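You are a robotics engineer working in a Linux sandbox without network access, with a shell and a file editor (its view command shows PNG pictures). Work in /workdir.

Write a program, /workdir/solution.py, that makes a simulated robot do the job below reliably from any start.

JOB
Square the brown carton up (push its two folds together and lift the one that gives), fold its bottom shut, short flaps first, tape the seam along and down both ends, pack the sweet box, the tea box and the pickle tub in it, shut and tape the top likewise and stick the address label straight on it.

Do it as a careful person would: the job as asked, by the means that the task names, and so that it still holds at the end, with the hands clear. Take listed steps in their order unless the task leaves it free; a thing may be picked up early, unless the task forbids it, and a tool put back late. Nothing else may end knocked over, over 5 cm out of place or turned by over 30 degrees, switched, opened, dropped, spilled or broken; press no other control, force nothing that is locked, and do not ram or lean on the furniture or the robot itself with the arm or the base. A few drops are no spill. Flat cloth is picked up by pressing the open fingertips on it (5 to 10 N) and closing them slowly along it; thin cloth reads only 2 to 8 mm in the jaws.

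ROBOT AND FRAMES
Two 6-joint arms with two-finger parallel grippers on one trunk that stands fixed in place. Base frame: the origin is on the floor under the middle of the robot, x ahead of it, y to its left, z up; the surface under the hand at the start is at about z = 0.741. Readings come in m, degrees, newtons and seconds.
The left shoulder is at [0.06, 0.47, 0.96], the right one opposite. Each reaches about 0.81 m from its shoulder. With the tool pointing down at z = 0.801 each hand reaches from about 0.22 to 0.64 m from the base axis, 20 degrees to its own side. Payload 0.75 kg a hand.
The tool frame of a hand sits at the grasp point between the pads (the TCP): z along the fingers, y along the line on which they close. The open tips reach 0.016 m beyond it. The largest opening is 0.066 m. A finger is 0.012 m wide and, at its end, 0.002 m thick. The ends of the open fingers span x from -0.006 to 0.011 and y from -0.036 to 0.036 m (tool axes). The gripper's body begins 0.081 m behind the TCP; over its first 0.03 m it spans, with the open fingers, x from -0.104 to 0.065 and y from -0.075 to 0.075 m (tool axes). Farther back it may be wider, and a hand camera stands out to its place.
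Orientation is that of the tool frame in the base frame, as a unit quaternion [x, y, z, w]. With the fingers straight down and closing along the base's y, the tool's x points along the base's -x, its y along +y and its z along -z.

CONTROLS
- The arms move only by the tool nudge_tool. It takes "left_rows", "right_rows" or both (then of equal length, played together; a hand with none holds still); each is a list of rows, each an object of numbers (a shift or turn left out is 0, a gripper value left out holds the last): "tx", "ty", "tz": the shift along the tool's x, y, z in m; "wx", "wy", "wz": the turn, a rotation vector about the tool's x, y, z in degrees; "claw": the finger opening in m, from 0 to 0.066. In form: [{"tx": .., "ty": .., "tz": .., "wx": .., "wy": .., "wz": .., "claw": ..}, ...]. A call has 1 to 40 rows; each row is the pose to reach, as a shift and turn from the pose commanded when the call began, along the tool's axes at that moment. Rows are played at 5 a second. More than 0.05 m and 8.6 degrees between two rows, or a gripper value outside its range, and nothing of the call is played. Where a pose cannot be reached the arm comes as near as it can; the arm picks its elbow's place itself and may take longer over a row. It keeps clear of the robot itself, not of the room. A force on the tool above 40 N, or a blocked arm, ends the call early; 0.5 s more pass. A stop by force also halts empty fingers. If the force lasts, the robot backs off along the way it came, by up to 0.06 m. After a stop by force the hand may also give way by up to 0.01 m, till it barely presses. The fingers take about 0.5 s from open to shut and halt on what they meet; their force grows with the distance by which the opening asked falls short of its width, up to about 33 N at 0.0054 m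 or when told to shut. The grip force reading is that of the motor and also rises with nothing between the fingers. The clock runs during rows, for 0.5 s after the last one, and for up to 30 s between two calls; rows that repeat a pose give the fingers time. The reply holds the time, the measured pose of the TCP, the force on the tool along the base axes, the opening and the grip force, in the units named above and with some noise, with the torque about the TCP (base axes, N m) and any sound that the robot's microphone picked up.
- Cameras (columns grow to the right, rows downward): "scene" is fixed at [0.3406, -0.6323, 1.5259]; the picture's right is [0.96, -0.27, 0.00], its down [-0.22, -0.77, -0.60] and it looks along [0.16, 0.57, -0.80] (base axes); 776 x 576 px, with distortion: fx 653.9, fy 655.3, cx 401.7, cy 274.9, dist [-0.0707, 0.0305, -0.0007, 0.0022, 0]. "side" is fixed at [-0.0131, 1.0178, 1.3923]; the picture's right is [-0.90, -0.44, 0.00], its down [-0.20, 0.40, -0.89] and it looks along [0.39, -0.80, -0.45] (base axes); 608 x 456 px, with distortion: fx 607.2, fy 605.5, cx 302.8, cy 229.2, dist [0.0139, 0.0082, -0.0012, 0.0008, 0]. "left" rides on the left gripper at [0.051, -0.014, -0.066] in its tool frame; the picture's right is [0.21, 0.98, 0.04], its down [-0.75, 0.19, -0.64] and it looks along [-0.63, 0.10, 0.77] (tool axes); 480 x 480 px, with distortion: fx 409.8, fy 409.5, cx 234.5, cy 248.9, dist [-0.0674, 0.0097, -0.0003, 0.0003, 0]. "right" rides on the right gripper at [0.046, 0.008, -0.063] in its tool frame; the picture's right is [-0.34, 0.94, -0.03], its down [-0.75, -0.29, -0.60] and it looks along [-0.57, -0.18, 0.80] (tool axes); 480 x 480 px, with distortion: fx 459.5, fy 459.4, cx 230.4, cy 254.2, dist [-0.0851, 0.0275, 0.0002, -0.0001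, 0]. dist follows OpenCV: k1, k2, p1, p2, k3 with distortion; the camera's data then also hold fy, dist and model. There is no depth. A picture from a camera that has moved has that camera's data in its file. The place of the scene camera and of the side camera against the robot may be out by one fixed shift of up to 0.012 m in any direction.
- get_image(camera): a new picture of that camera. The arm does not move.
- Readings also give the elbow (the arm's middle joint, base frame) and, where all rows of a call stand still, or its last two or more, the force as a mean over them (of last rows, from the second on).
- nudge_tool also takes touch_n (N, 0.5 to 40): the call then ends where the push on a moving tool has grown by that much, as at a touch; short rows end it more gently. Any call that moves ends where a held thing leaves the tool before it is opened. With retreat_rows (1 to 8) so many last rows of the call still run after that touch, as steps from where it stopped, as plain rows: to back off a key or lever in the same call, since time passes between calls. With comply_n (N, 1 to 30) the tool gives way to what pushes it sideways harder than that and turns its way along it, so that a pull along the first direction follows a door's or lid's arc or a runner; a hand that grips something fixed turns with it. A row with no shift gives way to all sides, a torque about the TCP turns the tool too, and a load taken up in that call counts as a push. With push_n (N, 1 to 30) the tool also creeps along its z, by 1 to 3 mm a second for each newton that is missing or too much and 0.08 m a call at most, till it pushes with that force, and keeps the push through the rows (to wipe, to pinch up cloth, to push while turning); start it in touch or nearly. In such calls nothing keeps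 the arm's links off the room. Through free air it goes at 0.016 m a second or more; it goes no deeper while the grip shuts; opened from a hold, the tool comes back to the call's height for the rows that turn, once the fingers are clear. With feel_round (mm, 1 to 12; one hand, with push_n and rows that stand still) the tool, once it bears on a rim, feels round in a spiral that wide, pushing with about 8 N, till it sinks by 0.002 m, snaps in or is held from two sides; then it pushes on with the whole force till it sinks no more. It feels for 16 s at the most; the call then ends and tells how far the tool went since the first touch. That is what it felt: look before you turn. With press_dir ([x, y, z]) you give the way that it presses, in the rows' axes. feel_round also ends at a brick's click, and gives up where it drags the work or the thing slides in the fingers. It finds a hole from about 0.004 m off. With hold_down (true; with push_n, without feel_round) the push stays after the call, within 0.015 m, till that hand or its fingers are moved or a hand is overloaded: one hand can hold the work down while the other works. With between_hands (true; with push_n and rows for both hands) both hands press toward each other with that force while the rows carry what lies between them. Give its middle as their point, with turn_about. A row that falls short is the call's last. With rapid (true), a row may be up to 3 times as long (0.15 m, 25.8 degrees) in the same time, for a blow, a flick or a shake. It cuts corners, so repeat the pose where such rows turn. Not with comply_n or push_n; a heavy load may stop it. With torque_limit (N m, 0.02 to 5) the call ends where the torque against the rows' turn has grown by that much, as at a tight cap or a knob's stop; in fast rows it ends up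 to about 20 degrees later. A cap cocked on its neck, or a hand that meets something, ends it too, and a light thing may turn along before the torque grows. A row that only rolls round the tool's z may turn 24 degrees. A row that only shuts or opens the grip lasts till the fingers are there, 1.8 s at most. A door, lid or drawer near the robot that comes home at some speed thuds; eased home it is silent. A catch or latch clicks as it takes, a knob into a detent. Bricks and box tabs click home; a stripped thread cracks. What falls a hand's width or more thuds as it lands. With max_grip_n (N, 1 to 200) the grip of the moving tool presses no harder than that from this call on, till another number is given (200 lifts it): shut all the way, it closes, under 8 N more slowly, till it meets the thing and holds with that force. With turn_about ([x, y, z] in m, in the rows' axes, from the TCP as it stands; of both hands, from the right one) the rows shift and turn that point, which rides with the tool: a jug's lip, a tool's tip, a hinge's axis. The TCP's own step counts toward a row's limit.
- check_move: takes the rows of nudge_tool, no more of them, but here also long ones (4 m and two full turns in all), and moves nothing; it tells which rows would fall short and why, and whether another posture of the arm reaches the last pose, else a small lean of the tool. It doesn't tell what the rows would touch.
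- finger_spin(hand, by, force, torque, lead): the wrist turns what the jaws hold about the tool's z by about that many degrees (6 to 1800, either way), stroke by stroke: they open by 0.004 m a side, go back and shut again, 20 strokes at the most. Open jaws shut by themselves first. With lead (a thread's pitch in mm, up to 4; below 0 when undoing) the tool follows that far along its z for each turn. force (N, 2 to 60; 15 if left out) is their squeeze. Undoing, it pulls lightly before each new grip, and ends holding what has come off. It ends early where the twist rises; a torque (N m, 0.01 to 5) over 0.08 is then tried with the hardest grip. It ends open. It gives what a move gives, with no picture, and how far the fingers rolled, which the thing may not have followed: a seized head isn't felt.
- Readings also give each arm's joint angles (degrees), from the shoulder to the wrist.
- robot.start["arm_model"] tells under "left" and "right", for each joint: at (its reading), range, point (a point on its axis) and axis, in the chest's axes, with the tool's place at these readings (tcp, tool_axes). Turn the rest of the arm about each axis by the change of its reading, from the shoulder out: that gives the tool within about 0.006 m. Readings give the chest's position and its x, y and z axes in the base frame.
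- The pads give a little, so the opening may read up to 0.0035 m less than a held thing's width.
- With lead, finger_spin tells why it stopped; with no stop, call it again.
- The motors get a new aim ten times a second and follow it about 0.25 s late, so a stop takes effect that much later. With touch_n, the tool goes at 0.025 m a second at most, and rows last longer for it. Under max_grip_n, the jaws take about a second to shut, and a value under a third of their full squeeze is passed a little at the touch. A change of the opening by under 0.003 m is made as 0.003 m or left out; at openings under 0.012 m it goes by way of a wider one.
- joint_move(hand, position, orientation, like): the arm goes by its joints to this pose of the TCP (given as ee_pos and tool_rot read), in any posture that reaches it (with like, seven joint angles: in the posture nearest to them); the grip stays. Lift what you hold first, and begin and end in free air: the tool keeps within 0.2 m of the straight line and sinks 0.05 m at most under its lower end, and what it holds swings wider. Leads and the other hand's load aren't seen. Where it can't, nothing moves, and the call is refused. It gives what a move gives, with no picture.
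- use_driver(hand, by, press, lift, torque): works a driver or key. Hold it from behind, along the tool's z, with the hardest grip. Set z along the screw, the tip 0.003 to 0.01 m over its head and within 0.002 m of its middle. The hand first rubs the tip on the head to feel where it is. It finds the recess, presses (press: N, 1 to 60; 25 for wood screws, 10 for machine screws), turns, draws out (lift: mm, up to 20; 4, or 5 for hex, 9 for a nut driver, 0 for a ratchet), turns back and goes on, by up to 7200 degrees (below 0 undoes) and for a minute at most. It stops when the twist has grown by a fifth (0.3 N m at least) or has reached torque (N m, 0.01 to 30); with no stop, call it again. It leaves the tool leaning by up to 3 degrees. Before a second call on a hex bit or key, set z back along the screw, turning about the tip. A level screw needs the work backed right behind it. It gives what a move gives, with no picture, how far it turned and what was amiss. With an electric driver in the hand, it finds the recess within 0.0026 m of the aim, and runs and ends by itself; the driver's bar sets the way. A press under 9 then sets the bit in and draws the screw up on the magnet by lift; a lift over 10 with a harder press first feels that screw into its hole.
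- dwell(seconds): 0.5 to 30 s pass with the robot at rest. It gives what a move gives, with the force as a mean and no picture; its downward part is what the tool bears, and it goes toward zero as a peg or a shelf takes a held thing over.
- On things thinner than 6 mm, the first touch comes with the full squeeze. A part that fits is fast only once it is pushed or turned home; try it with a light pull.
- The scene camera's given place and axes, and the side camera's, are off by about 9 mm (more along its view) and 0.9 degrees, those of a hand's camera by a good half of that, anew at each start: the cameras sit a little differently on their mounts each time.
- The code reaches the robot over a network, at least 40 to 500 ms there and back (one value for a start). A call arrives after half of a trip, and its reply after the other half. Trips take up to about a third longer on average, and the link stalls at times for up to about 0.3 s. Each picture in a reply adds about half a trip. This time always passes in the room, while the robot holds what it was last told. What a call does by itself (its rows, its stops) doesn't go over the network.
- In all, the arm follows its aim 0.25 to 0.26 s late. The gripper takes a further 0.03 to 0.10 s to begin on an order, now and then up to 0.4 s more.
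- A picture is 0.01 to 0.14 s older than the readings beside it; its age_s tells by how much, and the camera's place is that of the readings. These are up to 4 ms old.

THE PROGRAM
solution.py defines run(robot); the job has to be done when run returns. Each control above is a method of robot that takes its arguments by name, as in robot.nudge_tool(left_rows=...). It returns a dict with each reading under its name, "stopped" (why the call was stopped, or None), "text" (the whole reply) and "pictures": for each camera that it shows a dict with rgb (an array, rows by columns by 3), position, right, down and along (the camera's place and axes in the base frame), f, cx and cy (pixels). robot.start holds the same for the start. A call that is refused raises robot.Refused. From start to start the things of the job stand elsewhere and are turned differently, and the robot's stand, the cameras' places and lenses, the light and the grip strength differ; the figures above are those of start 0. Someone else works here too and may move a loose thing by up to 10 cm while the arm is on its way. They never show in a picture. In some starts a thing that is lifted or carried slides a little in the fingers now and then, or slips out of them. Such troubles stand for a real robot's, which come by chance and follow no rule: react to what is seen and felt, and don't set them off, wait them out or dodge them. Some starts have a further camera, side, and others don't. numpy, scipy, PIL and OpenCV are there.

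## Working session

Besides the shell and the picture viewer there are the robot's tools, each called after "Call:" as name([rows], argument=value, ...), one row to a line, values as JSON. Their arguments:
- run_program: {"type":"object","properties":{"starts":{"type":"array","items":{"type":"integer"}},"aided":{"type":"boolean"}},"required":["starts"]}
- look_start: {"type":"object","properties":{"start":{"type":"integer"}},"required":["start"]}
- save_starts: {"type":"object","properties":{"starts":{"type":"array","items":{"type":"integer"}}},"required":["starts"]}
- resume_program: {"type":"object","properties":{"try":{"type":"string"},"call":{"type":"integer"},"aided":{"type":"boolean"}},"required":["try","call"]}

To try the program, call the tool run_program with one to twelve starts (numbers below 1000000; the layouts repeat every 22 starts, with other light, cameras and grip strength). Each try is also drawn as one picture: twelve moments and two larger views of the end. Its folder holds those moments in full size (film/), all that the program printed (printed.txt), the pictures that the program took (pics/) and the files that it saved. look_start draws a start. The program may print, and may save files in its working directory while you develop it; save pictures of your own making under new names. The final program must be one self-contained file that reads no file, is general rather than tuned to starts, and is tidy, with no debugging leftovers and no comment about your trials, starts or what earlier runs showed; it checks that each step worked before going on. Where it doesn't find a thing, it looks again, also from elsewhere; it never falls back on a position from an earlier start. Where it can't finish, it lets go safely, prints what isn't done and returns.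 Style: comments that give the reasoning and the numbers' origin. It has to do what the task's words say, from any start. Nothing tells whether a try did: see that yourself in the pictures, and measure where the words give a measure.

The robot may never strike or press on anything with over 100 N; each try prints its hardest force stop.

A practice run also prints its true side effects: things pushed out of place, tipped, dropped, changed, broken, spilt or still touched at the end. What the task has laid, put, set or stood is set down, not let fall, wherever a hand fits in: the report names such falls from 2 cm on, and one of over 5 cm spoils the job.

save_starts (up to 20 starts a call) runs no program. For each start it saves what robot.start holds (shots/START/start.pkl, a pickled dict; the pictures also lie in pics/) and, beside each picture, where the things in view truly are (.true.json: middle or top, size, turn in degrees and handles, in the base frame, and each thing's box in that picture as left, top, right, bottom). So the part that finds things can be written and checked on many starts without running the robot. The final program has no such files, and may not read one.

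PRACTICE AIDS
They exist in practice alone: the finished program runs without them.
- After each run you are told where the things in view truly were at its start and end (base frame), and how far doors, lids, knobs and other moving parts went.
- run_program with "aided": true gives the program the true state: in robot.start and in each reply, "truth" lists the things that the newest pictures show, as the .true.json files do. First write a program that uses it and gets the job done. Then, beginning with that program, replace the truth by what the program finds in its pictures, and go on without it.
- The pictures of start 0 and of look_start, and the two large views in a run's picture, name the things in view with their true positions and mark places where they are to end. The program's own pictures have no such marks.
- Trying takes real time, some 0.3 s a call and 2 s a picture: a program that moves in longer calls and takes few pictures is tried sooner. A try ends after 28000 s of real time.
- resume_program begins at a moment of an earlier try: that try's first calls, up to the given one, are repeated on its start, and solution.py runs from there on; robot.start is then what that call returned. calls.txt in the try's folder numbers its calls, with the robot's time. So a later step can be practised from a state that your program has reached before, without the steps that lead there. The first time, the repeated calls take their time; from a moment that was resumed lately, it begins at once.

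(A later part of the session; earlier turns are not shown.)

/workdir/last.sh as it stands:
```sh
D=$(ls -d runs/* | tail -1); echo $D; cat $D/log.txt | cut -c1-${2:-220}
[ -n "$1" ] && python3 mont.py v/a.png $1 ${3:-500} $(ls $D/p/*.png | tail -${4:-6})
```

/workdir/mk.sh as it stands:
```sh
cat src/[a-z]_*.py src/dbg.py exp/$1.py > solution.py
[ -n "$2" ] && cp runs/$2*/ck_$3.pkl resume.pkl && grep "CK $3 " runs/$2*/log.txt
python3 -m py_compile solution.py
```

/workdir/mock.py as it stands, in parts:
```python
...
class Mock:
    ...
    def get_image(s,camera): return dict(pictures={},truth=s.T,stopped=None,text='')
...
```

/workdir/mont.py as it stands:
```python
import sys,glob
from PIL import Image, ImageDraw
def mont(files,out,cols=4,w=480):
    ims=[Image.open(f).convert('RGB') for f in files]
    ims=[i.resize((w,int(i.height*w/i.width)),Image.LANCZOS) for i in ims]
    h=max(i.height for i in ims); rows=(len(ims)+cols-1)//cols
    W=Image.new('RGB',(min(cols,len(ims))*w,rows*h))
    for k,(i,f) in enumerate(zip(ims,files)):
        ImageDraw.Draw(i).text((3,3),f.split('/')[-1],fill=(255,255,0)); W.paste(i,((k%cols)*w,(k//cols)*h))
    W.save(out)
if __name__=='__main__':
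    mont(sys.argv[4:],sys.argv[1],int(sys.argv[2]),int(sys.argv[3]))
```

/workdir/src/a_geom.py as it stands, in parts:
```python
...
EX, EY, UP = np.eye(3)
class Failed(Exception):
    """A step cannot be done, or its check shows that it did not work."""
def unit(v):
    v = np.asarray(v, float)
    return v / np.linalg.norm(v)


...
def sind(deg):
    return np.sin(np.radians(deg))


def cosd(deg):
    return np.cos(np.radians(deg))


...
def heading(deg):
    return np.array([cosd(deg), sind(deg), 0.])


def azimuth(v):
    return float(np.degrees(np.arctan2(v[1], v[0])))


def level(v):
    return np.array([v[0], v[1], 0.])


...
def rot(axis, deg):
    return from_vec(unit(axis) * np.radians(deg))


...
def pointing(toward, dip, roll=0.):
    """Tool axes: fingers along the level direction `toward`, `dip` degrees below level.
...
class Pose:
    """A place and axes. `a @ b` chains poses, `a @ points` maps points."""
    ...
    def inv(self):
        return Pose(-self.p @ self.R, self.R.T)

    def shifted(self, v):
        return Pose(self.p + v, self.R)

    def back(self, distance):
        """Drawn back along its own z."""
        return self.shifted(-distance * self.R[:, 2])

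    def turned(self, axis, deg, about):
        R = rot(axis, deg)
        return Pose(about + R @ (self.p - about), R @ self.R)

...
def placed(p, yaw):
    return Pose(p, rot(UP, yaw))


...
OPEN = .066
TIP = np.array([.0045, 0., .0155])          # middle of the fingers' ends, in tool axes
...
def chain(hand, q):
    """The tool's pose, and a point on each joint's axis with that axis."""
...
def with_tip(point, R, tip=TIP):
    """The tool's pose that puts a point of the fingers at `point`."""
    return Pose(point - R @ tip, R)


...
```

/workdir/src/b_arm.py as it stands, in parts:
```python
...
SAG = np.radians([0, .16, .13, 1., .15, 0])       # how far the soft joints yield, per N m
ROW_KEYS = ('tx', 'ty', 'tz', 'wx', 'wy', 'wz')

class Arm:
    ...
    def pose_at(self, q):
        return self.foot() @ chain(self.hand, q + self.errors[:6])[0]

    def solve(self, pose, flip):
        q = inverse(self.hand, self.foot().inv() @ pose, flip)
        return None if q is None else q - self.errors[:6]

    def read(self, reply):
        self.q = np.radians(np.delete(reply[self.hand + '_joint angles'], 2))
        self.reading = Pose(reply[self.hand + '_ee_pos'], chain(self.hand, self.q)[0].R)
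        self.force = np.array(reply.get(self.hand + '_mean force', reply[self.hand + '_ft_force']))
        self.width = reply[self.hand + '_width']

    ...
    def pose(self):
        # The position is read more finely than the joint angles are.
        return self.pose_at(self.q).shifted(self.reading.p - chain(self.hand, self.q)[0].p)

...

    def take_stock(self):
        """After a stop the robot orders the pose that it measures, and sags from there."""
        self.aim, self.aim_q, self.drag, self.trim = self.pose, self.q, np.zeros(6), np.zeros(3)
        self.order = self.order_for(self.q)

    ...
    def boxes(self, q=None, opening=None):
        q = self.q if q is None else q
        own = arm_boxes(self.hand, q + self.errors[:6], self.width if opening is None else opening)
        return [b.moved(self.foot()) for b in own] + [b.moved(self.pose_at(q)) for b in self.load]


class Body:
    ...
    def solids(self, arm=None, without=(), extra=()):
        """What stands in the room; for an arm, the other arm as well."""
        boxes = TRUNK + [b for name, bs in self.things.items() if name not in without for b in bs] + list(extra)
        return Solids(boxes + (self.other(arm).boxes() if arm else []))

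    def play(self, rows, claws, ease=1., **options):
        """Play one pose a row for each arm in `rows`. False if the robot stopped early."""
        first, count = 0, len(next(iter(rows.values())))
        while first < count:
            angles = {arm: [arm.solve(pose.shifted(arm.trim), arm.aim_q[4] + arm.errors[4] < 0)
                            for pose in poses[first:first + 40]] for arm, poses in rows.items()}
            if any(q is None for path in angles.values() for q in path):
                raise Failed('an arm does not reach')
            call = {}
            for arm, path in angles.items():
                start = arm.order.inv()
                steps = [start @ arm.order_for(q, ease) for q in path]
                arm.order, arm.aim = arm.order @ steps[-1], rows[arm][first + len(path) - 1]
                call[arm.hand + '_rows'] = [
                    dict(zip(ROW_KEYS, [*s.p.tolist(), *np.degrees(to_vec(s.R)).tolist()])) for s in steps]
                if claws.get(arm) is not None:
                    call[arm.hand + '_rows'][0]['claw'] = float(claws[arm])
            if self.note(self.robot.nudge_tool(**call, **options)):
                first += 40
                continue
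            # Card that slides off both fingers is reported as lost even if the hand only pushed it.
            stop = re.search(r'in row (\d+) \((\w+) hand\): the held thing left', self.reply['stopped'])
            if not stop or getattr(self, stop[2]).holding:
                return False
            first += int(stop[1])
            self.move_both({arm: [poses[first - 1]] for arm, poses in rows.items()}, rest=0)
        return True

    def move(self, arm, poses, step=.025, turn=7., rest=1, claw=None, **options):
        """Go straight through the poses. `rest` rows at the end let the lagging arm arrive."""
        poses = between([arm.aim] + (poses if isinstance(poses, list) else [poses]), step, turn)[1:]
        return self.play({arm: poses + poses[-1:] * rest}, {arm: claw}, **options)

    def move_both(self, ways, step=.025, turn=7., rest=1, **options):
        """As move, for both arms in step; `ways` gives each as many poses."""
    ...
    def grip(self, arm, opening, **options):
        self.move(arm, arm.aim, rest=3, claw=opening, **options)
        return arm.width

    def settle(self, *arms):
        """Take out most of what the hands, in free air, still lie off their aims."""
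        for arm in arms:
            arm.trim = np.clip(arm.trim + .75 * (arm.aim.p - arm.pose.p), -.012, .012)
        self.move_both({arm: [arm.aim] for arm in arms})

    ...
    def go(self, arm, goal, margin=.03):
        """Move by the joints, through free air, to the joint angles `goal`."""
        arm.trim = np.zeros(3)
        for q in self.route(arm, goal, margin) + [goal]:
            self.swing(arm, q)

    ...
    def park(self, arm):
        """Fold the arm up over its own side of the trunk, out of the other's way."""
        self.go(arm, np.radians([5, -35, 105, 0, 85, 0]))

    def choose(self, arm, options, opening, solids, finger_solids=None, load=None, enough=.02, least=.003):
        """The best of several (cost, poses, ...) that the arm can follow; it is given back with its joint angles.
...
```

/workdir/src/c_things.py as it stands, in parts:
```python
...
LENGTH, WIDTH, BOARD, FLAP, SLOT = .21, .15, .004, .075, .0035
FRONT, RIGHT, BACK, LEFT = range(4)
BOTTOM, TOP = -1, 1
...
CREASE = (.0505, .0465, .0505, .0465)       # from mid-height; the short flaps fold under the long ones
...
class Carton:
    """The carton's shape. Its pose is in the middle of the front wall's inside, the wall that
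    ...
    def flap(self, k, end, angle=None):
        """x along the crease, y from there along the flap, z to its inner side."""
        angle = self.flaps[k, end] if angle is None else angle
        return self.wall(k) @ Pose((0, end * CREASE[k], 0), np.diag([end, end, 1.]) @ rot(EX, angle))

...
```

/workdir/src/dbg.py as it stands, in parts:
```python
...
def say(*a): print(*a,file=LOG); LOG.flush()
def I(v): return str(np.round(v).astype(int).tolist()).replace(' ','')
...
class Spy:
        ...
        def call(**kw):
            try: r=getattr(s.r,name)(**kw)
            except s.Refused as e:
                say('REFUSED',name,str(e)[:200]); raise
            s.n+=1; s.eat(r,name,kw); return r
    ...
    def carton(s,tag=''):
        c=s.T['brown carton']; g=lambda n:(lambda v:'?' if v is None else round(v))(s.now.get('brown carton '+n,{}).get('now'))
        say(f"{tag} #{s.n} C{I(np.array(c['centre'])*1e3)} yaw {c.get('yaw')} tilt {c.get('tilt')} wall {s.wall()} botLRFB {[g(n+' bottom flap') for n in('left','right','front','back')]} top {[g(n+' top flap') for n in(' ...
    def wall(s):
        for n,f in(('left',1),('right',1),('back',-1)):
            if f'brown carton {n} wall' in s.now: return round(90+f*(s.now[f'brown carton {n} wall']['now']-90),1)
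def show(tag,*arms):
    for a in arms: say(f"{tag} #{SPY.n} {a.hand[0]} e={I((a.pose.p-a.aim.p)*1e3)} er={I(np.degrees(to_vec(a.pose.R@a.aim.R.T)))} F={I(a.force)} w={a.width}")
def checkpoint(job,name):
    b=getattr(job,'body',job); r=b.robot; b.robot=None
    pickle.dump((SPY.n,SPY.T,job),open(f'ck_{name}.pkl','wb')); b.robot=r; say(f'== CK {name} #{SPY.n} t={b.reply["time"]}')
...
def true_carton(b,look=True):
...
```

```bash
cd /workdir && cat src/c_things.py src/dbg.py exp/e9.py exp/e10.py exp/e14.py mock.py
```

```text
# ======================================================================== the things

# The carton is a stock size: inside length and width, board, flap length, gap beside a flap.
LENGTH, WIDTH, BOARD, FLAP, SLOT = .21, .15, .004, .075, .0035
FRONT, RIGHT, BACK, LEFT = range(4)
BOTTOM, TOP = -1, 1
SPAN = (LENGTH, WIDTH, LENGTH, WIDTH)
CREASE = (.0505, .0465, .0505, .0465)       # from mid-height; the short flaps fold under the long ones
LID = CREASE[FRONT] + BOARD / 2             # outside of the shut top or bottom


class Carton:
    """The carton's shape. Its pose is in the middle of the front wall's inside, the wall that
    lies on the table at first: x to the right, y to the carton's top, z into the carton."""

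    def __init__(self, pose, corner=2.):
        self.pose, self.corner = pose, corner           # corner: 2 degrees when flat, 90 when square
        self.flaps = {(k, end): 0. for k in range(4) for end in (BOTTOM, TOP)}

    def edge(self, k):
        """The middle of the crease at which wall k begins."""
        side = WIDTH * np.array([cosd(self.corner), 0, sind(self.corner)])
        return self.pose @ (EX * LENGTH * (.5 if k % 4 in (1, 2) else -.5) + side * (k % 4 > 1))

    @property
    def middle(self):
        return (self.edge(0) + self.edge(2)) / 2

    def wall(self, k):
        """x along the wall, y to the top, z inward."""
        a, b, y = self.edge(k), self.edge(k + 1), self.pose.R[:, 1]
        x = unit(b - a)
        z = np.cross(x, y)
        return Pose((a + b) / 2 - z * BOARD / 2, np.column_stack([x, y, z]))

    def flap(self, k, end, angle=None):
        """x along the crease, y from there along the flap, z to its inner side."""
        angle = self.flaps[k, end] if angle is None else angle
        return self.wall(k) @ Pose((0, end * CREASE[k], 0), np.diag([end, end, 1.]) @ rot(EX, angle))

    def wall_box(self, k):
        return Box(self.wall(k), (-SPAN[k] / 2, SPAN[k] / 2), (-CREASE[k], CREASE[k]), (-BOARD / 2, BOARD / 2))

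    def flap_box(self, k, end, angle=None):
        return Box(self.flap(k, end, angle), (SLOT - SPAN[k] / 2, SPAN[k] / 2 - SLOT), (0, FLAP), (-BOARD / 2, BOARD / 2))

    def boxes(self, without=()):
        return ([self.wall_box(k) for k in range(4) if k not in without]
                + [self.flap_box(*key) for key in self.flaps if key not in without])


# ---- development only
import pickle, os, time, copy
LOG=open('log.txt','w')
def say(*a): print(*a,file=LOG); LOG.flush()
def I(v): return str(np.round(v).astype(int).tolist()).replace(' ','')
CAL0={'left':[-0.09,0.02,0.19,0.56,0.13,-2.86,-8.57,0.21,6.25,-0.09,0.04,0.03,2.84,0.75,2.34,-0.08,0.21,0.06],
'right':[0.28,-0.13,0.06,-2.52,-0.42,4.32,5.52,-3.94,-2.94,0.1,-0.03,0.05,-1.08,3.73,2.43,0.1,0.57,0.19]}
def cal0(h):
    z=np.array(CAL0[h]); return np.r_[np.radians(z[:6]),z[12:15]/1e3-[0,0,.001],np.radians(z[15:18]),z[6:9]/1e3,np.radians(z[9:12])]
class Spy:
    def __init__(s,robot,n=0,truth=None):
        s.r=robot; s.start=robot.start; s.Refused=robot.Refused; s.n=n; s.log=[]; s.T=dict(truth or {}); s.now={}; s.body=None; s.eat(robot.start,'start',{})
    def eat(s,r,kind,kw):
        s.now={t['name']:t for t in r.get('truth') or []}; s.T.update(s.now)
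        if kind=='get_image':
            os.makedirs('p',exist_ok=True)
            for c,p in r['pictures'].items(): cv2.imwrite(f'p/{s.n:03d}_{c}.png',p['rgb'][...,::-1])
        elif kind!='start':
            extra=[l for l in r['text'].split('\n') if not l.startswith(('time:','left_','right_','chest')) and not any(k in l for k in('allow a turn','stops so far'))]
            if extra: say('TEXT',s.n,extra)
        s.log.append(dict(n=s.n,kind=kind,kw=kw,reply=r,errors=[a.errors.copy() for a in s.body.arms] if s.body else None))
    def __getattr__(s,name):
        if name.startswith('__'): raise AttributeError(name)
        def call(**kw):
            try: r=getattr(s.r,name)(**kw)
            except s.Refused as e:
                say('REFUSED',name,str(e)[:200]); raise
            s.n+=1; s.eat(r,name,kw); return r
        return call
    def carton(s,tag=''):
        c=s.T['brown carton']; g=lambda n:(lambda v:'?' if v is None else round(v))(s.now.get('brown carton '+n,{}).get('now'))
        say(f"{tag} #{s.n} C{I(np.array(c['centre'])*1e3)} yaw {c.get('yaw')} tilt {c.get('tilt')} wall {s.wall()} botLRFB {[g(n+' bottom flap') for n in('left','right','front','back')]} top {[g(n+' top flap') for n in('left','right','front','back')]}".replace("'","").replace(', ',','))
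    def wall(s):
        for n,f in(('left',1),('right',1),('back',-1)):
            if f'brown carton {n} wall' in s.now: return round(90+f*(s.now[f'brown carton {n} wall']['now']-90),1)
def show(tag,*arms):
    for a in arms: say(f"{tag} #{SPY.n} {a.hand[0]} e={I((a.pose.p-a.aim.p)*1e3)} er={I(np.degrees(to_vec(a.pose.R@a.aim.R.T)))} F={I(a.force)} w={a.width}")
def checkpoint(job,name):
    b=getattr(job,'body',job); r=b.robot; b.robot=None
    pickle.dump((SPY.n,SPY.T,job),open(f'ck_{name}.pkl','wb')); b.robot=r; say(f'== CK {name} #{SPY.n} t={b.reply["time"]}')
def begin(robot,make):
    global SPY
    import sys,types
    m=sys.modules.get(Pose.__module__) or sys.modules.setdefault(Pose.__module__,types.ModuleType(Pose.__module__))
    for k,v in list(globals().items()):
        if isinstance(v,type) and v.__module__==Pose.__module__: setattr(m,k,v)
    if robot.start.get('time')==0:
        SPY=Spy(robot); job=make(SPY)
    else:
        n,T,job=unp('/workdir/resume.pkl'); SPY=Spy(robot,n,T); getattr(job,'body',job).robot=SPY
    SPY.body=getattr(job,'body',job)
    return job
def tbox(t,grow=0):
    h=np.array(t['size'])/2+grow; return [Box(placed(t['centre'],t['yaw']),*zip(-h,h))]
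def world0(b):
    for a in b.arms: a.errors=cal0(a.hand); a.take_stock()
    b.things={n:tbox(SPY.T[n]) for n in('sweet box','tea box','pickle tub')}
    b.things['table']=[Box(Pose(),(.15,1.2),(-1,1),(.6,.741))]
    b.things['feeder']=[Box(placed((.62,.147,.741),-93),(-.06,.06),(-.075,.07),(0,.076))]
    b.things['leaflet']=[Box(placed((.83,-.214,.741),-93),(-.21,.21),(-.1,.1),(0,.265))]
    b.things['gun']=[x.moved(placed((.468,-.494,.770),21)) for x in GUN_BOXES]
GUN_BOXES=[Box(Pose(),(-.153,-.02),(-.027,-.007),(-.017,.017)),*[Box(placed((.036,.01,0),y),(-.053,.053),(-.021,.021),(-.029,.026)) for y in(0,45,90,135)],Box(Pose(),(.09,.153),(-.062,.02),(-.029,.029))]
def run(robot):
    t0=time.time(); job=begin(robot,MAKE)
    try: main(job)
    except Exception:
        import traceback; say(traceback.format_exc()[-900:])
    finally:
        pickle.dump(SPY.log,open('log.pkl','wb')); say('real',round(time.time()-t0))
MAKE=Body
def true_carton(b,look=True):
    if look: b.robot.get_image(camera='scene')
    T={n[13:]:t for n,t in SPY.now.items() if n.startswith('brown carton')}; N=('front','right','back','left')
    c=Carton(Pose(),SPY.wall()); A=[];B=[]
    for k,n in enumerate(N):
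        t=T.get(n+' wall' if k else '')
        if t: A.append(c.wall(k).p); B.append(t['centre'])
        for e,en in((-1,'bottom'),(1,'top')):
            t=T.get(f'{n} {en} flap'); c.flaps[k,e]=SPY.T.get(f'brown carton {n} {en} flap',{'now':0})['now']
            if t: A.append(c.flap_box(k,e).pose.p); B.append(t['centre'])
    A,B=np.array(A),np.array(B); R=Rotation.align_vectors(B-B.mean(0),A-A.mean(0))[0].as_matrix()
    c.pose=Pose(B.mean(0)-R@A.mean(0),R); err=abs(c.pose@A-B).max()
    if err>.002: say('model err',err)
    b.things['carton']=c.boxes(); b.c=c
    return c
class Unp(pickle.Unpickler):
    def find_class(s,m,n): return globals()[n] if m in('<run_path>','__main__','builtins') and n in globals() else super().find_class(m,n)
def unp(f): return Unp(open(f,'rb')).load()
_choose=Body.choose
def choose_why(self,arm,options,opening,solids,finger_solids=None,load=None,**k):
    try: return _choose(self,arm,options,opening,solids,finger_solids,load,**k)
    except Failed:
        if not QUIET: why(arm,options,opening,solids,finger_solids,load)
        raise
QUIET=False
def why(arm,options,opening,solids,finger_solids=None,load=None):
    out=[]
    for j,o in enumerate(options):
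        poses=between(o[1],.04,12.)
        for f in(0,1):
            path=arm.follow(poses,f)
            if path is None:
                n=next(n for n in range(len(poses)) if arm.follow(poses[max(n-1,0):n+1],f) is None); q=arm.solve(poses[n],f)
                out.append((-1+n/len(poses)*.5,f'opt{j} f{f} reach {n}/{len(poses)} p={I(poses[n].p*1e3)} q={None if q is None else I(np.degrees(q))}'))
            else:
                g=[arm.clearance(q,opening,solids,finger_solids,load) for q in path]; n=int(np.argmin(g)); d=solids.distance(poses[n]@BODY_POINTS)
                out.append((min(g),f'opt{j} f{f} gap {min(g):.3f} at {n}/{len(poses)} p={I(poses[n].p*1e3)} body {d.min():.3f} {I(BODY_POINTS[d.argmin()]*1e3)} at {I(poses[n]@BODY_POINTS[d.argmin()]*1e3)}'))
    for _,t in sorted(out)[::-1][:4]: say('WHY',arm.hand,t)
Body.choose=choose_why
def main(b):
    world0(b); L,R=b.arms; Z=.741
    c=true_carton(b,False); a,u=c.pose.R[:,0],c.pose.R[:,1]
    p=with_tip(c.pose@[.07,0,.009],pointing(-a,90,0)); q,_=b.choose(R,[(0,[p.shifted(UP*.04),p])],OPEN,b.solids(),b.solids(without=('table','carton')))
    b.go(R,q[0]); p=p.shifted(-UP*.006); b.move(R,p); show('press',R); SPY.carton(); b.move(R,p.shifted(-a*.03).turned(UP,-4,p.p),step=.01); show('drag',R); SPY.carton(); b.move(R,R.aim.shifted(UP*.04))
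    c=true_carton(b,False); c.pose=c.pose.shifted(-a*.03*("mock" in os.getcwd())); a,u=unit(level(c.pose.R[:,0])),unit(level(c.pose.R[:,1]))
    corner=lambda roll:np.array([.010 if roll==0 else -.001,0,.0155])
    opts=[]
    for dip in(68,62,74):
        for roll in(0,180):
            p=with_tip(c.edge(0)-a*.004+UP*.001,pointing(a,dip,roll),corner(roll)); opts.append((abs(dip-68)*.0005,[p.shifted(UP*.04),p]))
    ql,pl=b.choose(L,opts,OPEN,b.solids(),b.solids(without=('table','carton')))
    opts=[]
    def arc(r,el,dip,roll): return with_tip(c.edge(0)-a*.004+a*r*cosd(el)+UP*(.004+r*sind(el)),pointing(-a,dip,roll),corner(roll))
    for dip,roll in((55,180),(60,180),(62,0),(68,0),(73,0)):
            p=arc(.372,0,dip,roll); opts.append((abs(dip-64)*.0005,[p.shifted(UP*.04),p,arc(.35,0,dip,roll),arc(.345,8,dip,roll),arc(.345,15,dip,roll)],dip,roll))
    qr,pr,dip,roll=b.choose(R,opts,OPEN,b.solids(),b.solids(without=('table','carton'))); say(dip,roll)
    b.go(R,qr[0]); b.go(L,ql[0]); show('go',L,R)
    b.move_both({L:[pl[1].shifted(UP*.008)],R:[pr[1].shifted(UP*.004)]}); b.settle(L,R); show('set',L,R)
    b.move_both({L:[pl[1].shifted(-UP*.006)],R:[pr[1]]}); show('down',L,R)
    def rel(): 
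        c=SPY.T['brown carton']; return I((R.pose@corner(roll)-c['centre'])@np.column_stack([a,u,UP])*1e3)
    b.move(R,pr[1].shifted(-a*.012),step=.006); show('touch '+rel(),R); SPY.carton()
    for dz in(0,.01,.02,.03,.04,.02):
        b.move(R,R.aim.shifted(UP*dz),step=.005,rest=4,push_n=16,press_dir=(unit(L.pose.p-R.pose.p)@R.order.R).tolist()); show(f'{dz} '+rel(),L,R); SPY.carton()
        if SPY.wall()<3 and (R.pose.p-R.aim.p)@a<-.03: break
    b.move(R,R.aim.shifted(a*.05),step=.01); b.move(R,R.aim.shifted(a*.02+UP*.05),rest=3); R.take_stock(); SPY.carton('released')
    b.move(L,L.aim.shifted(UP*.06-a*.01)); c=true_carton(b); b.park(L)
    checkpoint(b,'popped')
TW=-35
def standing(mid,yaw,corner,Z,end=BOTTOM,h=.1255):
    a=heading(yaw); c=Carton(Pose(R=np.column_stack([a,end*UP,np.cross(a,end*UP)])),corner)
    c.pose=c.pose.shifted(np.r_[mid[:2],Z+h]-c.middle); return c
def main(b):
    L,R=b.arms; Z=.741; c=b.c; a,u=unit(level(c.pose.R[:,0])),unit(level(c.pose.R[:,1]))
    diag=lambda th:np.degrees(np.arctan2(WIDTH*sind(th),LENGTH+WIDTH*cosd(th)))
    S=lambda th:standing([.47,-.15+.05*min(1,(th-33)/60)],-80-diag(th),th,Z)
    opts=[]
    for roll in(90,-90):
        g=Pose(c.flap(BACK,BOTTOM)@[0,.063,-.003],pointing(u,35,roll)@rot(EY,TW*np.sign(roll)))
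        f=S(33).flap(BACK,BOTTOM); e=Pose(f@[0,.063,0],pointing(-f.R[:,2],90,roll)@rot(EY,TW*np.sign(roll))); say(e.R[:,2].round(2))
        way=[g.shifted(-u*.045),g]+[Pose(g.p+level(e.p-g.p)*t+UP*(e.p[2]+.02-g.p[2])*sind(90*t),g.toward(e,t).R) for t in(.2,.4,.6,.8,1)]+[e]
        G=f.inv()@e
        opts.append((0,way+[S(t).flap(BACK,BOTTOM)@G for t in(60,90,130,165)],way,G))
    q,_,way,G=b.choose(R,opts,.04,b.solids(without=['carton'])); say(I(np.degrees(q[0])),I(np.degrees(q[-1])))
    b.grip(R,.04); b.go(R,q[0]); b.move(R,way[1]); b.grip(R,0); show('grip',R); SPY.carton()
    b.move(R,way[2:-1],rest=4); SPY.carton('hang'); b.robot.get_image(camera='side'); b.move(R,way[-1].shifted(-UP*.002),step=.008); show('down',R); c=true_carton(b); SPY.carton()
    b.G=G; checkpoint(b,'stand')
    def pl(th,back=0,roll=0):
        c=S(th); d=unit(c.edge(2)-c.edge(0)); return with_tip(c.edge(0)+d*(min(.06,.033/np.tan(np.radians(th/2)))-.005-back),pointing(d,12,roll))
    q,_=b.choose(L,[(0,[pl(33,.08),pl(90),pl(160)])],OPEN,b.solids(without=['carton']),least=-.01)
    b.go(L,q[0]); cur=33
    for top in(90,110,130,150,165):
        ths=np.linspace(cur,top,8); ok=b.move_both({L:[pl(t) for t in ths],R:[S(t).flap(BACK,BOTTOM)@G for t in ths]},step=.015); show(f'{top} th={SPY.wall()}',L)
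        if top==150: b.robot.get_image(camera='scene')
        if not ok or SPY.wall()<top-20: break
        cur=top*.5; ths=np.linspace(top,cur,8); b.move_both({L:[pl(t,.02) for t in ths],R:[S(t).flap(BACK,BOTTOM)@G for t in ths]},step=.015); SPY.carton('rel')
        checkpoint(b,f'b{top}')
    b.robot.get_image(camera='scene')
def fold(b,arm,k,end,top,pic=False):
    c=true_carton(b); n=level(c.wall(k).R[:,2]); opts=[]
    def pe(f,dz): return with_tip(c.flap(k,end,f)@[0,FLAP,-.002]+UP*dz,pointing(n,5+f*.2,180),np.array([.0136,0,-.0025]))
    def pf(f,y=.045,back=0): return with_tip(c.flap(k,end,f)@[0,y,-.002-back],pointing(n,np.interp(f,[60,90,135],[20,40,62]),180),np.array([.010,0,.0155]))
    way=[pe(0,.03),pe(0,.004)]+[pe(f,-.003) for f in range(0,61,10)]
    rest=[pf(f,np.interp(f,[70,90],[.065,.045])) for f in np.linspace(70,top,7)]
    q,_=b.choose(arm,[(0,way+rest)],.04,b.solids(without=['carton']))
    b.grip(arm,.04); b.go(arm,q[0]); b.move(arm,way[1]); b.settle(arm)
    for ps in(way[2:5],way[5:7],way[7:],rest[:2],rest[2:4],rest[4:]):
        b.move(arm,ps,step=.008); show('',arm); SPY.carton()
    if pic: b.robot.get_image(camera='scene')
    b.move(arm,arm.aim.shifted(UP*.09-n*.05),step=.015); SPY.carton('released')
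def main(b):
    L,R=b.arms
    b.grip(R,.03); b.move(R,R.aim.shifted(UP*.036).turned(b.c.pose.R[:,0],15,R.aim.p+UP*.02)); b.park(R); SPY.carton()
    fold(b,L,LEFT,BOTTOM,135,True)
    fold(b,R,RIGHT,BOTTOM,135); b.park(R); true_carton(b); checkpoint(b,'short')
"""kinematic dry run of solution.py: python3 mock.py [start]  (uses resume.pkl if arg is r)"""
import sys,os,pickle,json,glob,numpy as np
src=open('/workdir/solution.py').read(); os.makedirs('/tmp/mock',exist_ok=True); os.chdir('/tmp/mock'); exec(compile(src,'solution.py','exec'))
arg=sys.argv[1] if len(sys.argv)>1 else '0'
class Mock:
    class Refused(Exception): pass
    def __init__(s):
        if arg=='r':
            n,T,job=unp('/workdir/resume.pkl'); s.start=dict(getattr(job,'body',job).reply); s.T=list(T.values())
        else:
            s.start=pickle.load(open(f'/workdir/shots/{arg}/start.pkl','rb')); T={}
            for f in glob.glob(f'/workdir/shots/{arg}/pics/*.true.json'):
                for t in json.load(open(f))['things']: T[t['name']]=t
            s.T=s.start['truth']=list(T.values())
        s.q={h:np.radians(np.delete(s.start[h+'_joint angles'],2)) for h in SIDE}; s.w={h:s.start[h+'_width'] for h in SIDE}; s.t=1
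    def reply(s):
        r=dict(time=round(s.t,1),stopped=None,text='time:',truth=s.T,pictures={})
        for h in SIDE:
            q=s.q[h]+SAG*gravity_torques(h,s.q[h])
            r.update({h+'_joint angles':np.insert(np.degrees(q),2,0),h+'_ee_pos':chain(h,q)[0].p,h+'_ft_force':[0,0,0],h+'_wrist_torque':[0,0,0],h+'_grip_force':0,h+'_width':s.w[h]})
        return r
    def nudge_tool(s,**k):
        for h in SIDE:
            o=last=chain(h,s.q[h])[0]
            for r in k.get(h+'_rows',[]):
                v=np.array([r[x] for x in ROW_KEYS]); p=o@Pose(v[:3],from_vec(np.radians(v[3:]))); s.w[h]=r.get('claw',s.w[h])
                assert norm(p.p-last.p)<.05 and p.angle_to(last)<8.6,('row too long',norm(p.p-last.p),p.angle_to(last)); last=p
                q=inverse(h,p,s.q[h][4]<0); s.q[h]=s.q[h] if q is None else q
        s.t+=.8+.2*len(k.get('left_rows') or k['right_rows']); return s.reply()
    def joint_move(s,hand,position,orientation,like):
        s.q[hand]=inverse(hand,Pose(position,Rotation.from_quat(orientation).as_matrix()),like[5]<0); s.t+=2.5; return s.reply()
    def dwell(s,seconds): s.t+=seconds; return s.reply()
    def get_image(s,camera): return dict(pictures={},truth=s.T,stopped=None,text='')
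run(Mock()); print(''.join([l for l in open('log.txt') if ' e=[' not in l and 'botLRFB' not in l][-14:]))
```

View /workdir/start0/pics/000_scene.png

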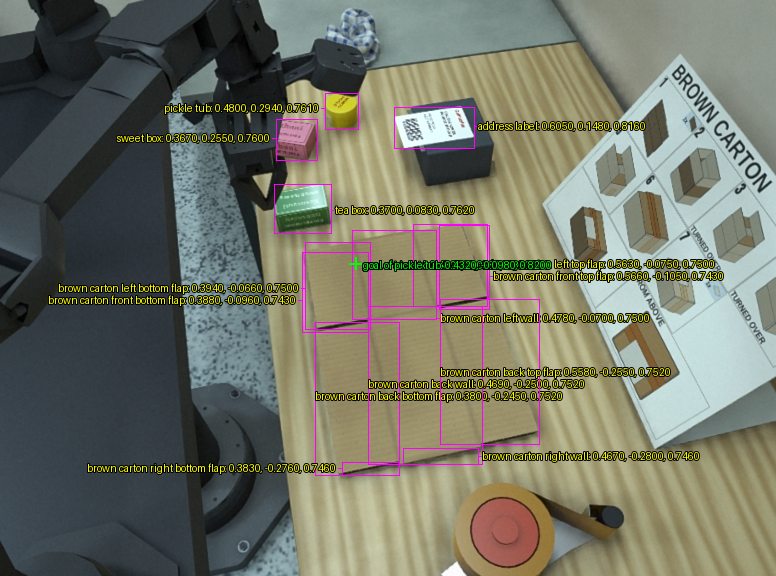

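```bash
cd /workdir
python3 - <<'E'
import re
s=open('src/b_arm.py').read()
s=s.replace("""ROW_KEYS =""","""GIVE = np.radians([.67, .3, .23, .8, .26, 1.])    # the same under a push, which the motors do not offset
ROW_KEYS =""",1)
s=s.replace("""    def take_stock(self):""","""    @property
    def flipped(self):
        return self.aim_q[4] + self.errors[4] < 0

    def pressing(self, pose, force, at=TIP):
        \"\"\"The aim under which the soft arm stays at `pose` while its point `at` exerts `force`.\"\"\"
        q = self.solve(pose, self.flipped)
        if q is None:
            raise Failed(f'the {self.hand} arm does not reach')
        tool, joints, axes = chain(self.hand, q)
        return self.pose_at(q + GIVE * (np.cross(tool @ at - joints, force) * axes).sum(1))

    def take_stock(self):""",1)
s=s.replace("arm.aim_q[4] + arm.errors[4] < 0)\n                            for","arm.flipped)\n                            for")
s=s.replace("""                    call[arm.hand + '_rows'][0]['claw'] = float(claws[arm])""","""                    for row, claw in zip(call[arm.hand + '_rows'], np.broadcast_to(claws[arm], count)[first:]):
                        row['claw'] = float(claw)""")
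open('src/b_arm.py','w').write(s)
E
cat > exp/e15.py <<'E'
def standing(mid,yaw,corner,Z,end=BOTTOM,h=.1255):
    a=heading(yaw); c=Carton(Pose(R=np.column_stack([a,end*UP,np.cross(a,end*UP)])),corner)
    c.pose=c.pose.shifted(np.r_[mid[:2],Z+h]-c.middle); return c
def lid_of(c):
    x=unit(level(c.wall(FRONT).R[:,0])+level(c.wall(LEFT).R[:,2])*.5)
    if x@heading(-45)<0: x=-x
    return placed(c.middle+UP*CREASE[FRONT],azimuth(x))
def on_flap(lid,side,f,rho,along=0.):
    """side: level unit vector (lid axes) from the middle to the flap's wall"""
    short=abs(side[0])>.5
    h=side*((LENGTH if short else WIDTH)+BOARD)/2-UP*BOARD*short+(EY if short else EX)*along
    return lid@(h+rho*(cosd(f)*UP-sind(f)*side)+BOARD/2*(cosd(f)*side+sind(f)*UP)), -lid.R@(cosd(f)*side+sind(f)*UP)
def shorts(b):
    L,R=b.arms; c=true_carton(b); lid=lid_of(c); x,y=lid.R[:,0],lid.R[:,1]
    fs=np.arange(0,91,10.)
    Rr=pointing(y,76,0); tipr=TIP+EY*OPEN/2*np.sign(Rr[:,1]@x)
    pr=[with_tip(on_flap(lid,EX,f,np.interp(f,[0,80,90],[.06,.068,.07]),-.02)[0],Rr,tipr) for f in fs]
    Rl=pointing(x,32,0)
    pl=[with_tip(on_flap(lid,-EX,f,np.interp(f,[0,90],[.058,.052]),.0)[0],Rl) for f in fs]
    qr,wr=b.choose(R,[(0,[pr[0].shifted(x*.025+UP*.05),pr[0].shifted(x*.025)]+pr)],OPEN,b.solids(without=['carton']))
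    ql,wl=b.choose(L,[(0,[pl[0].shifted(-x*.05),pl[0].shifted(-x*.025)]+pl)],0,b.solids(without=['carton']))
    b.grip(R,OPEN); b.grip(L,0); b.go(R,qr[0]); b.go(L,ql[0]); b.move_both({L:[wl[1]],R:[wr[1]]}); b.settle(L,R); show('set',L,R)
    F=lambda f:min(1,f/40)*3.5
    pr=[R.pressing(p,F(f)*on_flap(lid,EX,f,0)[1],tipr) for p,f in zip(pr,fs)]
    pl=[L.pressing(p,F(f)*on_flap(lid,-EX,f,0)[1]) for p,f in zip(pl,fs)]
    for i,j in((0,1),(1,4),(4,7),(7,9)):
        b.move_both({L:pl[i:j],R:pr[i:j]},step=.008); show(f'{fs[j-1]}',L,R); SPY.carton()
    b.move(L,L.pressing(wl[-1],-UP*10),step=.008); show('L flat',L); SPY.carton()
    mid=with_tip(lid@[0,-.02,-.002],Rr)
    b.move(R,[mid.shifted(UP*.003),R.pressing(mid,-UP*14)],step=.005); show('R flat',R); SPY.carton()
    b.robot.get_image(camera='right'); b.robot.get_image(camera='scene')
    b.move(L,[wl[-1].shifted(UP*.02-x*.01),wl[-1].shifted(UP*.03-x*.09)]); SPY.carton('L off'); show('',R)
def longs(b):
    L,R=b.arms; c=true_carton(b); lid=lid_of(c); x,y=lid.R[:,0],lid.R[:,1]
    fs=np.arange(0,91,10.)
    pl=[with_tip(on_flap(lid,EY,f,np.interp(f,[0,90],[.052,.044]),-.08)[0],pointing(rot(UP,-25*cosd(f))@x,38,0)) for f in fs]
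    b.move(L,[pl[0].shifted(y*.02-x*.06),pl[0].shifted(y*.02)]); b.settle(L)
    F=lambda f:min(1,f/40)*6.5
    ps=[L.pressing(p,F(f)*on_flap(lid,EY,f,0)[1]) for p,f in zip(pl,fs)]
    for i,j in((0,4),(4,7),(7,10)):
        b.move(L,ps[i:j],step=.008); show(f'{fs[j-1]}',L); SPY.carton()
    b.move(L,L.pressing(pl[-1],-UP*14)); b.robot.get_image(camera='scene')
    b.move(R,R.pose.back(.11)); SPY.carton('R off')
    c=true_carton(b); lid2=lid_of(c)
    pr=[with_tip(on_flap(lid2,-EY,f,.06,-.01)[0],pointing(y,62,0)) for f in fs]
    b.move(R,[pr[0].shifted(-y*.025+UP*.05),pr[0].shifted(-y*.02)],claw=0); b.settle(R)
    ps=[R.pressing(p,F(f)*.8*on_flap(lid2,-EY,f,0)[1]) for p,f in zip(pr,fs)]
    for i,j in((0,4),(4,7),(7,10)):
        b.move(R,ps[i:j],step=.008); show(f'{fs[j-1]}',R); SPY.carton()
    b.move(R,R.pressing(pr[-1],-UP*12)); b.robot.get_image(camera='scene')
def main(b):
    L,R=b.arms; c=true_carton(b)
    G=c.flap(BACK,BOTTOM).inv()@R.pose
    e=standing([.42,-.08],-45+(90-c.corner)*.3,c.corner,.741).flap(BACK,BOTTOM,c.flaps[BACK,BOTTOM])@G
    b.park(L)
    b.move(R,[R.aim.shifted(UP*.015),e.shifted(UP*.015),e]); b.grip(R,.03); b.move(R,R.aim.shifted(UP*.036)); b.park(R); SPY.carton()
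    checkpoint(b,'placed')
    shorts(b); checkpoint(b,'shorts'); longs(b); checkpoint(b,'longs')
E
sh mk.sh e15 018 sq && python3 mock.py r
```

```text
== CK sq #57 t=138.6
model err 0.030174473997494428
Traceback (most recent call last):
  File "solution.py", line 659, in run
  File "solution.py", line 759, in main
  File "solution.py", line 431, in move
  File "solution.py", line 406, in play
Failed: an arm does not reach

real 0
```

```bash
cd /workdir && cat > exp/t.py <<'E'
exec(open('/workdir/exp/e15.py').read())
def main(b):
    L,R=b.arms; c=b.c
    say(I(np.degrees(R.q)),R.pose.p,R.pose.R.round(2),c.pose.R.round(2),c.middle)
    G=c.flap(BACK,BOTTOM).inv()@R.pose
    for yaw in(-110,-90,-70,-55,-45):
      for p in([.42,-.08],[.4,-.12]):
        e=standing(p,yaw,c.corner,.741).flap(BACK,BOTTOM,c.flaps[BACK,BOTTOM])@G
        q=R.solve(e.shifted(UP*.015),R.flipped); say(yaw,p,None if q is None else I(np.degrees(q)))
E
sh mk.sh t 018 sq && python3 mock.py r; head -5 /tmp/mock/log.txt
```

```text
== CK sq #57 t=138.6
 [-0.58 -0.01 -0.81]] [[ 0.24 -0.    0.97]
 [-0.97 -0.    0.24]
 [ 0.   -1.   -0.  ]] [ 0.45794075 -0.086401    0.86809688]
-110 [0.42, -0.08] [31,19,83,-150,-51,124]
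-110 [0.4, -0.12] [27,12,93,-147,-50,118]
-90 [0.42, -0.08] [29,30,65,-145,-68,107]
-90 [0.4, -0.12] [26,23,77,-143,-66,101]
-70 [0.42, -0.08] [30,47,36,-143,-89,98]
-70 [0.4, -0.12] [27,35,57,-142,-83,90]
-55 [0.42, -0.08] None
-55 [0.4, -0.12] [30,46,36,-142,-98,85]
-45 [0.42, -0.08] None
-45 [0.4, -0.12] None
real 0

[27,53,26,-143,-90,102] [ 0.53780652 -0.08854824  0.98467448] [[ 0.2  -0.97 -0.14]
 [-0.79 -0.25  0.57]
 [-0.58 -0.01 -0.81]] [[ 0.24 -0.    0.97]
 [-0.97 -0.    0.24]
 [ 0.   -1.   -0.  ]] [ 0.45794075 -0.086401    0.86809688]
```

```bash
cd /workdir && python3 - <<'E'
s=open('exp/e15.py').read()
s=s[:s.index('def main')]+'''def main(b):
    L,R=b.arms; b.park(L)
    b.grip(R,.03); b.move(R,R.aim.shifted(UP*.036).turned(b.c.pose.R[:,0],15,R.aim.p+UP*.02)); b.park(R); c=true_carton(b)
    goal=standing([.42,-.08],-45-(90-c.corner)*.3*0,c.corner,.741); M=goal.pose@c.pose.inv(); opts=[]
    f=c.flap(FRONT,BOTTOM)
    for roll in(90,-90):
        g=Pose(f@[0,.063,0],pointing(f.R[:,2],90,roll)); e=M@g
        opts.append((0,[g.back(.04),g,g.back(.012),e.back(.012),e,e.back(.04)]))
    q,w=b.choose(R,opts,.03,b.solids(without=['carton']))
    b.go(R,q[0]); b.move(R,w[1]); b.grip(R,0); b.move(R,w[2:5]); b.grip(R,.03); b.move(R,w[5]); SPY.carton()
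    if 'mock' in os.getcwd():
        globals()['true_carton']=lambda b:(b.things.update(carton=goal.boxes()),goal)[1]
    checkpoint(b,'placed')
    shorts(b); checkpoint(b,'shorts'); longs(b); checkpoint(b,'longs')
'''
open('exp/e15.py','w').write(s)
E
sh mk.sh e15 018 sq && python3 mock.py r
```

```text
== CK sq #57 t=138.6
model err 0.030174473997494428
== CK placed #69 t=22.6
WHY right opt0 f0 reach 3/13 p=[448,-156,987] q=[38,18,80,3,68,174]
WHY right opt0 f1 reach 0/13 p=[464,-175,1037] q=[35,18,71,-177,-76,-10]
Traceback (most recent call last):
  File "solution.py", line 659, in run
  File "solution.py", line 767, in main
  File "solution.py", line 723, in shorts
  File "solution.py", line 685, in choose_why
  File "solution.py", line 540, in choose
Failed: the right arm finds no room for its move

real 0
```

```bash
cd /workdir && sed -i 's/-45-(90-c.corner)\*.3\*0/-27/' exp/e15.py && sh mk.sh e15 018 sq && python3 mock.py r
```

```text
== CK sq #57 t=138.6
model err 0.030174473997494428
== CK placed #69 t=23.0
== CK shorts #85 t=50.9
== CK longs #100 t=76.9
real 0
```

Call:
resume_program(try="018_start0", call=57, aided=true)

```text
start 0: the program ran to its end; ended at 214 s after 46 calls; force stops 0; side effects: parcel left is still touched; picture: runs/020_start0/film.png
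truly, at the start (base frame, m): brown carton middle [0.477, -0.1, 0.743], turned -93.0 degrees; sweet box middle [0.367, 0.255, 0.76], turned -28.0 degrees; brown carton inside top [0.432, -0.098, 0.82], turned -93.0 degrees; tea box middle [0.37, 0.083, 0.762], turned 177.0 degrees; pickle tub middle [0.48, 0.294, 0.761], turned -135.0 degrees; address label middle [0.605, 0.148, 0.816], turned -93.0 degrees; brown carton left bottom flap middle [0.394, -0.066, 0.75], turned to 0.0 degrees (shut 90.0, open 0.0); brown carton front bottom flap middle [0.388, -0.096, 0.743], turned to 0.0 degrees (shut 90.0, open 0.0); brown carton back bottom flap middle [0.38, -0.245, 0.752], turned to 0.0 degrees (shut 90.0, open 0.0); brown carton left wall middle [0.478, -0.07, 0.75], turned to 2.0 degrees (shut 90.0, open 0.0); brown carton right bottom flap middle [0.383, -0.276, 0.746], turned to -0.0 degrees (shut 90.0, open 0.0); brown carton back wall middle [0.469, -0.25, 0.752], turned to 178.0 degrees (shut 90.0, open 0.0); brown carton right wall middle [0.467, -0.28, 0.746], turned to 2.0 degrees (shut 90.0, open 0.0); brown carton left top flap middle [0.563, -0.075, 0.75], turned to 0.0 degrees (shut 90.0, open 0.0); brown carton front top flap middle [0.566, -0.105, 0.743], turned to 0.0 degrees (shut 90.0, open 0.0); brown carton back top flap middle [0.558, -0.255, 0.752], turned to 0.0 degrees (shut 90.0, open 0.0)
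truly, at the end (base frame, m): brown carton middle [0.352, -0.087, 0.868], turned 4.0 degrees; sweet box middle [0.367, 0.255, 0.76], turned -28.0 degrees; tea box middle [0.37, 0.086, 0.762], turned 179.0 degrees; pickle tub middle [0.48, 0.294, 0.761], turned -135.0 degrees; address label middle [0.605, 0.148, 0.816], turned -93.0 degrees; brown carton left wall middle [0.278, -0.025, 0.868], turned to 60.0 degrees (shut 90.0, open 0.0); brown carton front bottom flap middle [0.352, -0.086, 0.957], turned to 1.4 degrees (shut 90.0, open 0.0); brown carton left bottom flap middle [0.277, -0.024, 0.953], turned to -0.9 degrees (shut 90.0, open 0.0); brown carton left top flap middle [0.277, -0.024, 0.783], turned to -1.3 degrees (shut 90.0, open 0.0); brown carton front top flap middle [0.352, -0.087, 0.779], turned to 0.3 degrees (shut 90.0, open 0.0); brown carton back wall middle [0.417, 0.051, 0.868], turned to 120.0 degrees (shut 90.0, open 0.0); brown carton right bottom flap middle [0.49, -0.011, 0.953], turned to 1.4 degrees (shut 90.0, open 0.0); brown carton back bottom flap middle [0.417, 0.055, 0.956], turned to -5.5 degrees (shut 90.0, open 0.0); brown carton right wall middle [0.491, -0.011, 0.868], turned to 60.0 degrees (shut 90.0, open 0.0); brown carton back top flap middle [0.417, 0.051, 0.779], turned to 0.4 degrees (shut 90.0, open 0.0); brown carton right top flap middle [0.49, -0.011, 0.783], turned to 0.4 degrees (shut 90.0, open 0.0)
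truly, parts that move: brown carton left bottom flap turns from 90 (shut) to 0 (open) degrees: 0 at the start, -1 to 4.5 on the way, -0.9 at the end; brown carton front bottom flap turns from 90 (shut) to 0 (open) degrees: 0 at the start, -3.1 to 5.7 on the way, 1.4 at the end; brown carton back bottom flap turns from 90 (shut) to 0 (open) degrees: 0 at the start, -10.6 to 0 on the way, -5.5 at the end; brown carton left wall turns from 90 (shut) to 0 (open) degrees: 2 at the start, 2 to 76.9 on the way, 60 at the end; brown carton right bottom flap turns from 90 (shut) to 0 (open) degrees: -0 at the start, -0 to 4.8 on the way, 1.4 at the end; brown carton back wall turns from 90 (shut) to 0 (open) degrees: 178 at the start, 103.1 to 178 on the way, 120 at the end; brown carton right wall turns from 90 (shut) to 0 (open) degrees: 2 at the start, 2 to 76.9 on the way, 60 at the end; brown carton left top flap turns from 90 (shut) to 0 (open) degrees: 0 at the start, -1.4 to 0 on the way, -1.3 at the end
```

```bash
cd /workdir && sh last.sh 3 200 520 6
```

```text
runs/020_start0
 #69 C[371,-138,868] yaw -27.0 tilt 90 wall 76.9 botLRFB [0,0,0,-6] top [-1,0,1,?]
== CK placed #69 t=160.6
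set #77 l e=[1,1,-1] er=[0,0,0] F=[0,4,0] w=0.0
set #77 r e=[1,-1,-1] er=[0,0,0] F=[0,1,0] w=0.066
0.0 #78 l e=[-2,0,-2] er=[0,0,0] F=[-2,6,1] w=0.0
0.0 #78 r e=[0,0,-3] er=[0,0,0] F=[8,4,3] w=0.066
 #78 C[371,-138,868] yaw -27.0 tilt 90 wall 76.9 botLRFB [0,0,0,-6] top [-1,0,1,?]
30.0 #79 l e=[-5,-2,1] er=[0,0,-1] F=[-4,7,2] w=0.0
30.0 #79 r e=[5,-6,0] er=[0,0,-1] F=[7,5,1] w=0.066
 #79 C[335,-153,868] yaw -9.0 tilt 90 wall 49.8 botLRFB [3,5,-1,-6] top [-1,0,1,0]
60.0 #80 l e=[-9,-8,13] er=[-1,-1,-1] F=[-6,7,8] w=0.0
60.0 #80 r e=[8,-7,3] er=[0,-1,-1] F=[7,1,2] w=0.066
 #80 C[323,-128,868] yaw -5.0 tilt 90 wall 30.0 botLRFB [3,4,-1,-10] top [-1,0,0,-2]
80.0 #81 l e=[-8,-9,7] er=[-1,0,-1] F=[-3,1,3] w=0.0
80.0 #81 r e=[7,-6,6] er=[0,-1,-1] F=[2,-2,3] w=0.066
 #81 C[327,-119,868] yaw -4.0 tilt 90 wall 23.4 botLRFB [4,3,-3,-11] top [-1,0,-1,-2]
L flat #82 l e=[-1,1,-1] er=[0,0,0] F=[-1,3,2] w=0.0
 #82 C[326,-136,868] yaw 6.0 tilt 90 wall 31.6 botLRFB [1,2,-1,-9] top [-1,?,0,0]
R flat #83 r e=[7,3,21] er=[2,-2,0] F=[2,0,21] w=0.066
 #83 C[324,-137,868] yaw 9.0 tilt 90 wall 31.3 botLRFB [1,2,-1,-9] top [-1,?,0,0]
L off #86 C[324,-139,868] yaw 9.0 tilt 89 wall 57.7 botLRFB [0,1,2,-7] top [?,0,-1,0]
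 #86 r e=[7,4,21] er=[2,-2,0] F=[2,1,19] w=0.066
== CK shorts #86 t=188.2
30.0 #90 l e=[3,1,1] er=[0,0,0] F=[1,6,0] w=0.0
 #90 C[324,-143,868] yaw 9.0 tilt 90 wall 60.1 botLRFB [0,1,4,-6] top [?,0,4,0]
60.0 #91 l e=[7,2,2] er=[0,0,1] F=[1,8,1] w=0.0
 #91 C[325,-147,868] yaw 11.0 tilt 90 wall 56.1 botLRFB [-1,1,5,-6] top [-1,0,4,?]
90.0 #92 l e=[4,0,5] er=[0,0,0] F=[-1,9,2] w=0.0
 #92 C[325,-148,868] yaw 11.0 tilt 90 wall 54.9 botLRFB [-1,1,6,-6] top [-1,0,4,?]
R off #95 C[322,-146,868] yaw 11.0 tilt 90 wall 55.2 botLRFB [-1,1,1,-6] top [-1,?,1,0]
30.0 #99 r e=[1,1,-1] er=[0,0,0] F=[-4,-4,-1] w=0.0
 #99 C[335,-115,868] yaw 7.0 tilt 90 wall 56.8 botLRFB [-1,1,1,-6] top [-1,0,1,0]
60.0 #100 r e=[2,0,0] er=[0,0,0] F=[-3,-4,0] w=0.0
 #100 C[347,-94,868] yaw 5.0 tilt 90 wall 58.8 botLRFB [-1,1,1,-6] top [-1,0,1,0]
90.0 #101 r e=[0,0,1] er=[0,0,0] F=[1,0,2] w=0.0
 #101 C[352,-87,868] yaw 4.0 tilt 90 wall 60.0 botLRFB [-1,1,1,-6] top [-1,0,0,0]
== CK longs #103 t=213.8
real 83
```

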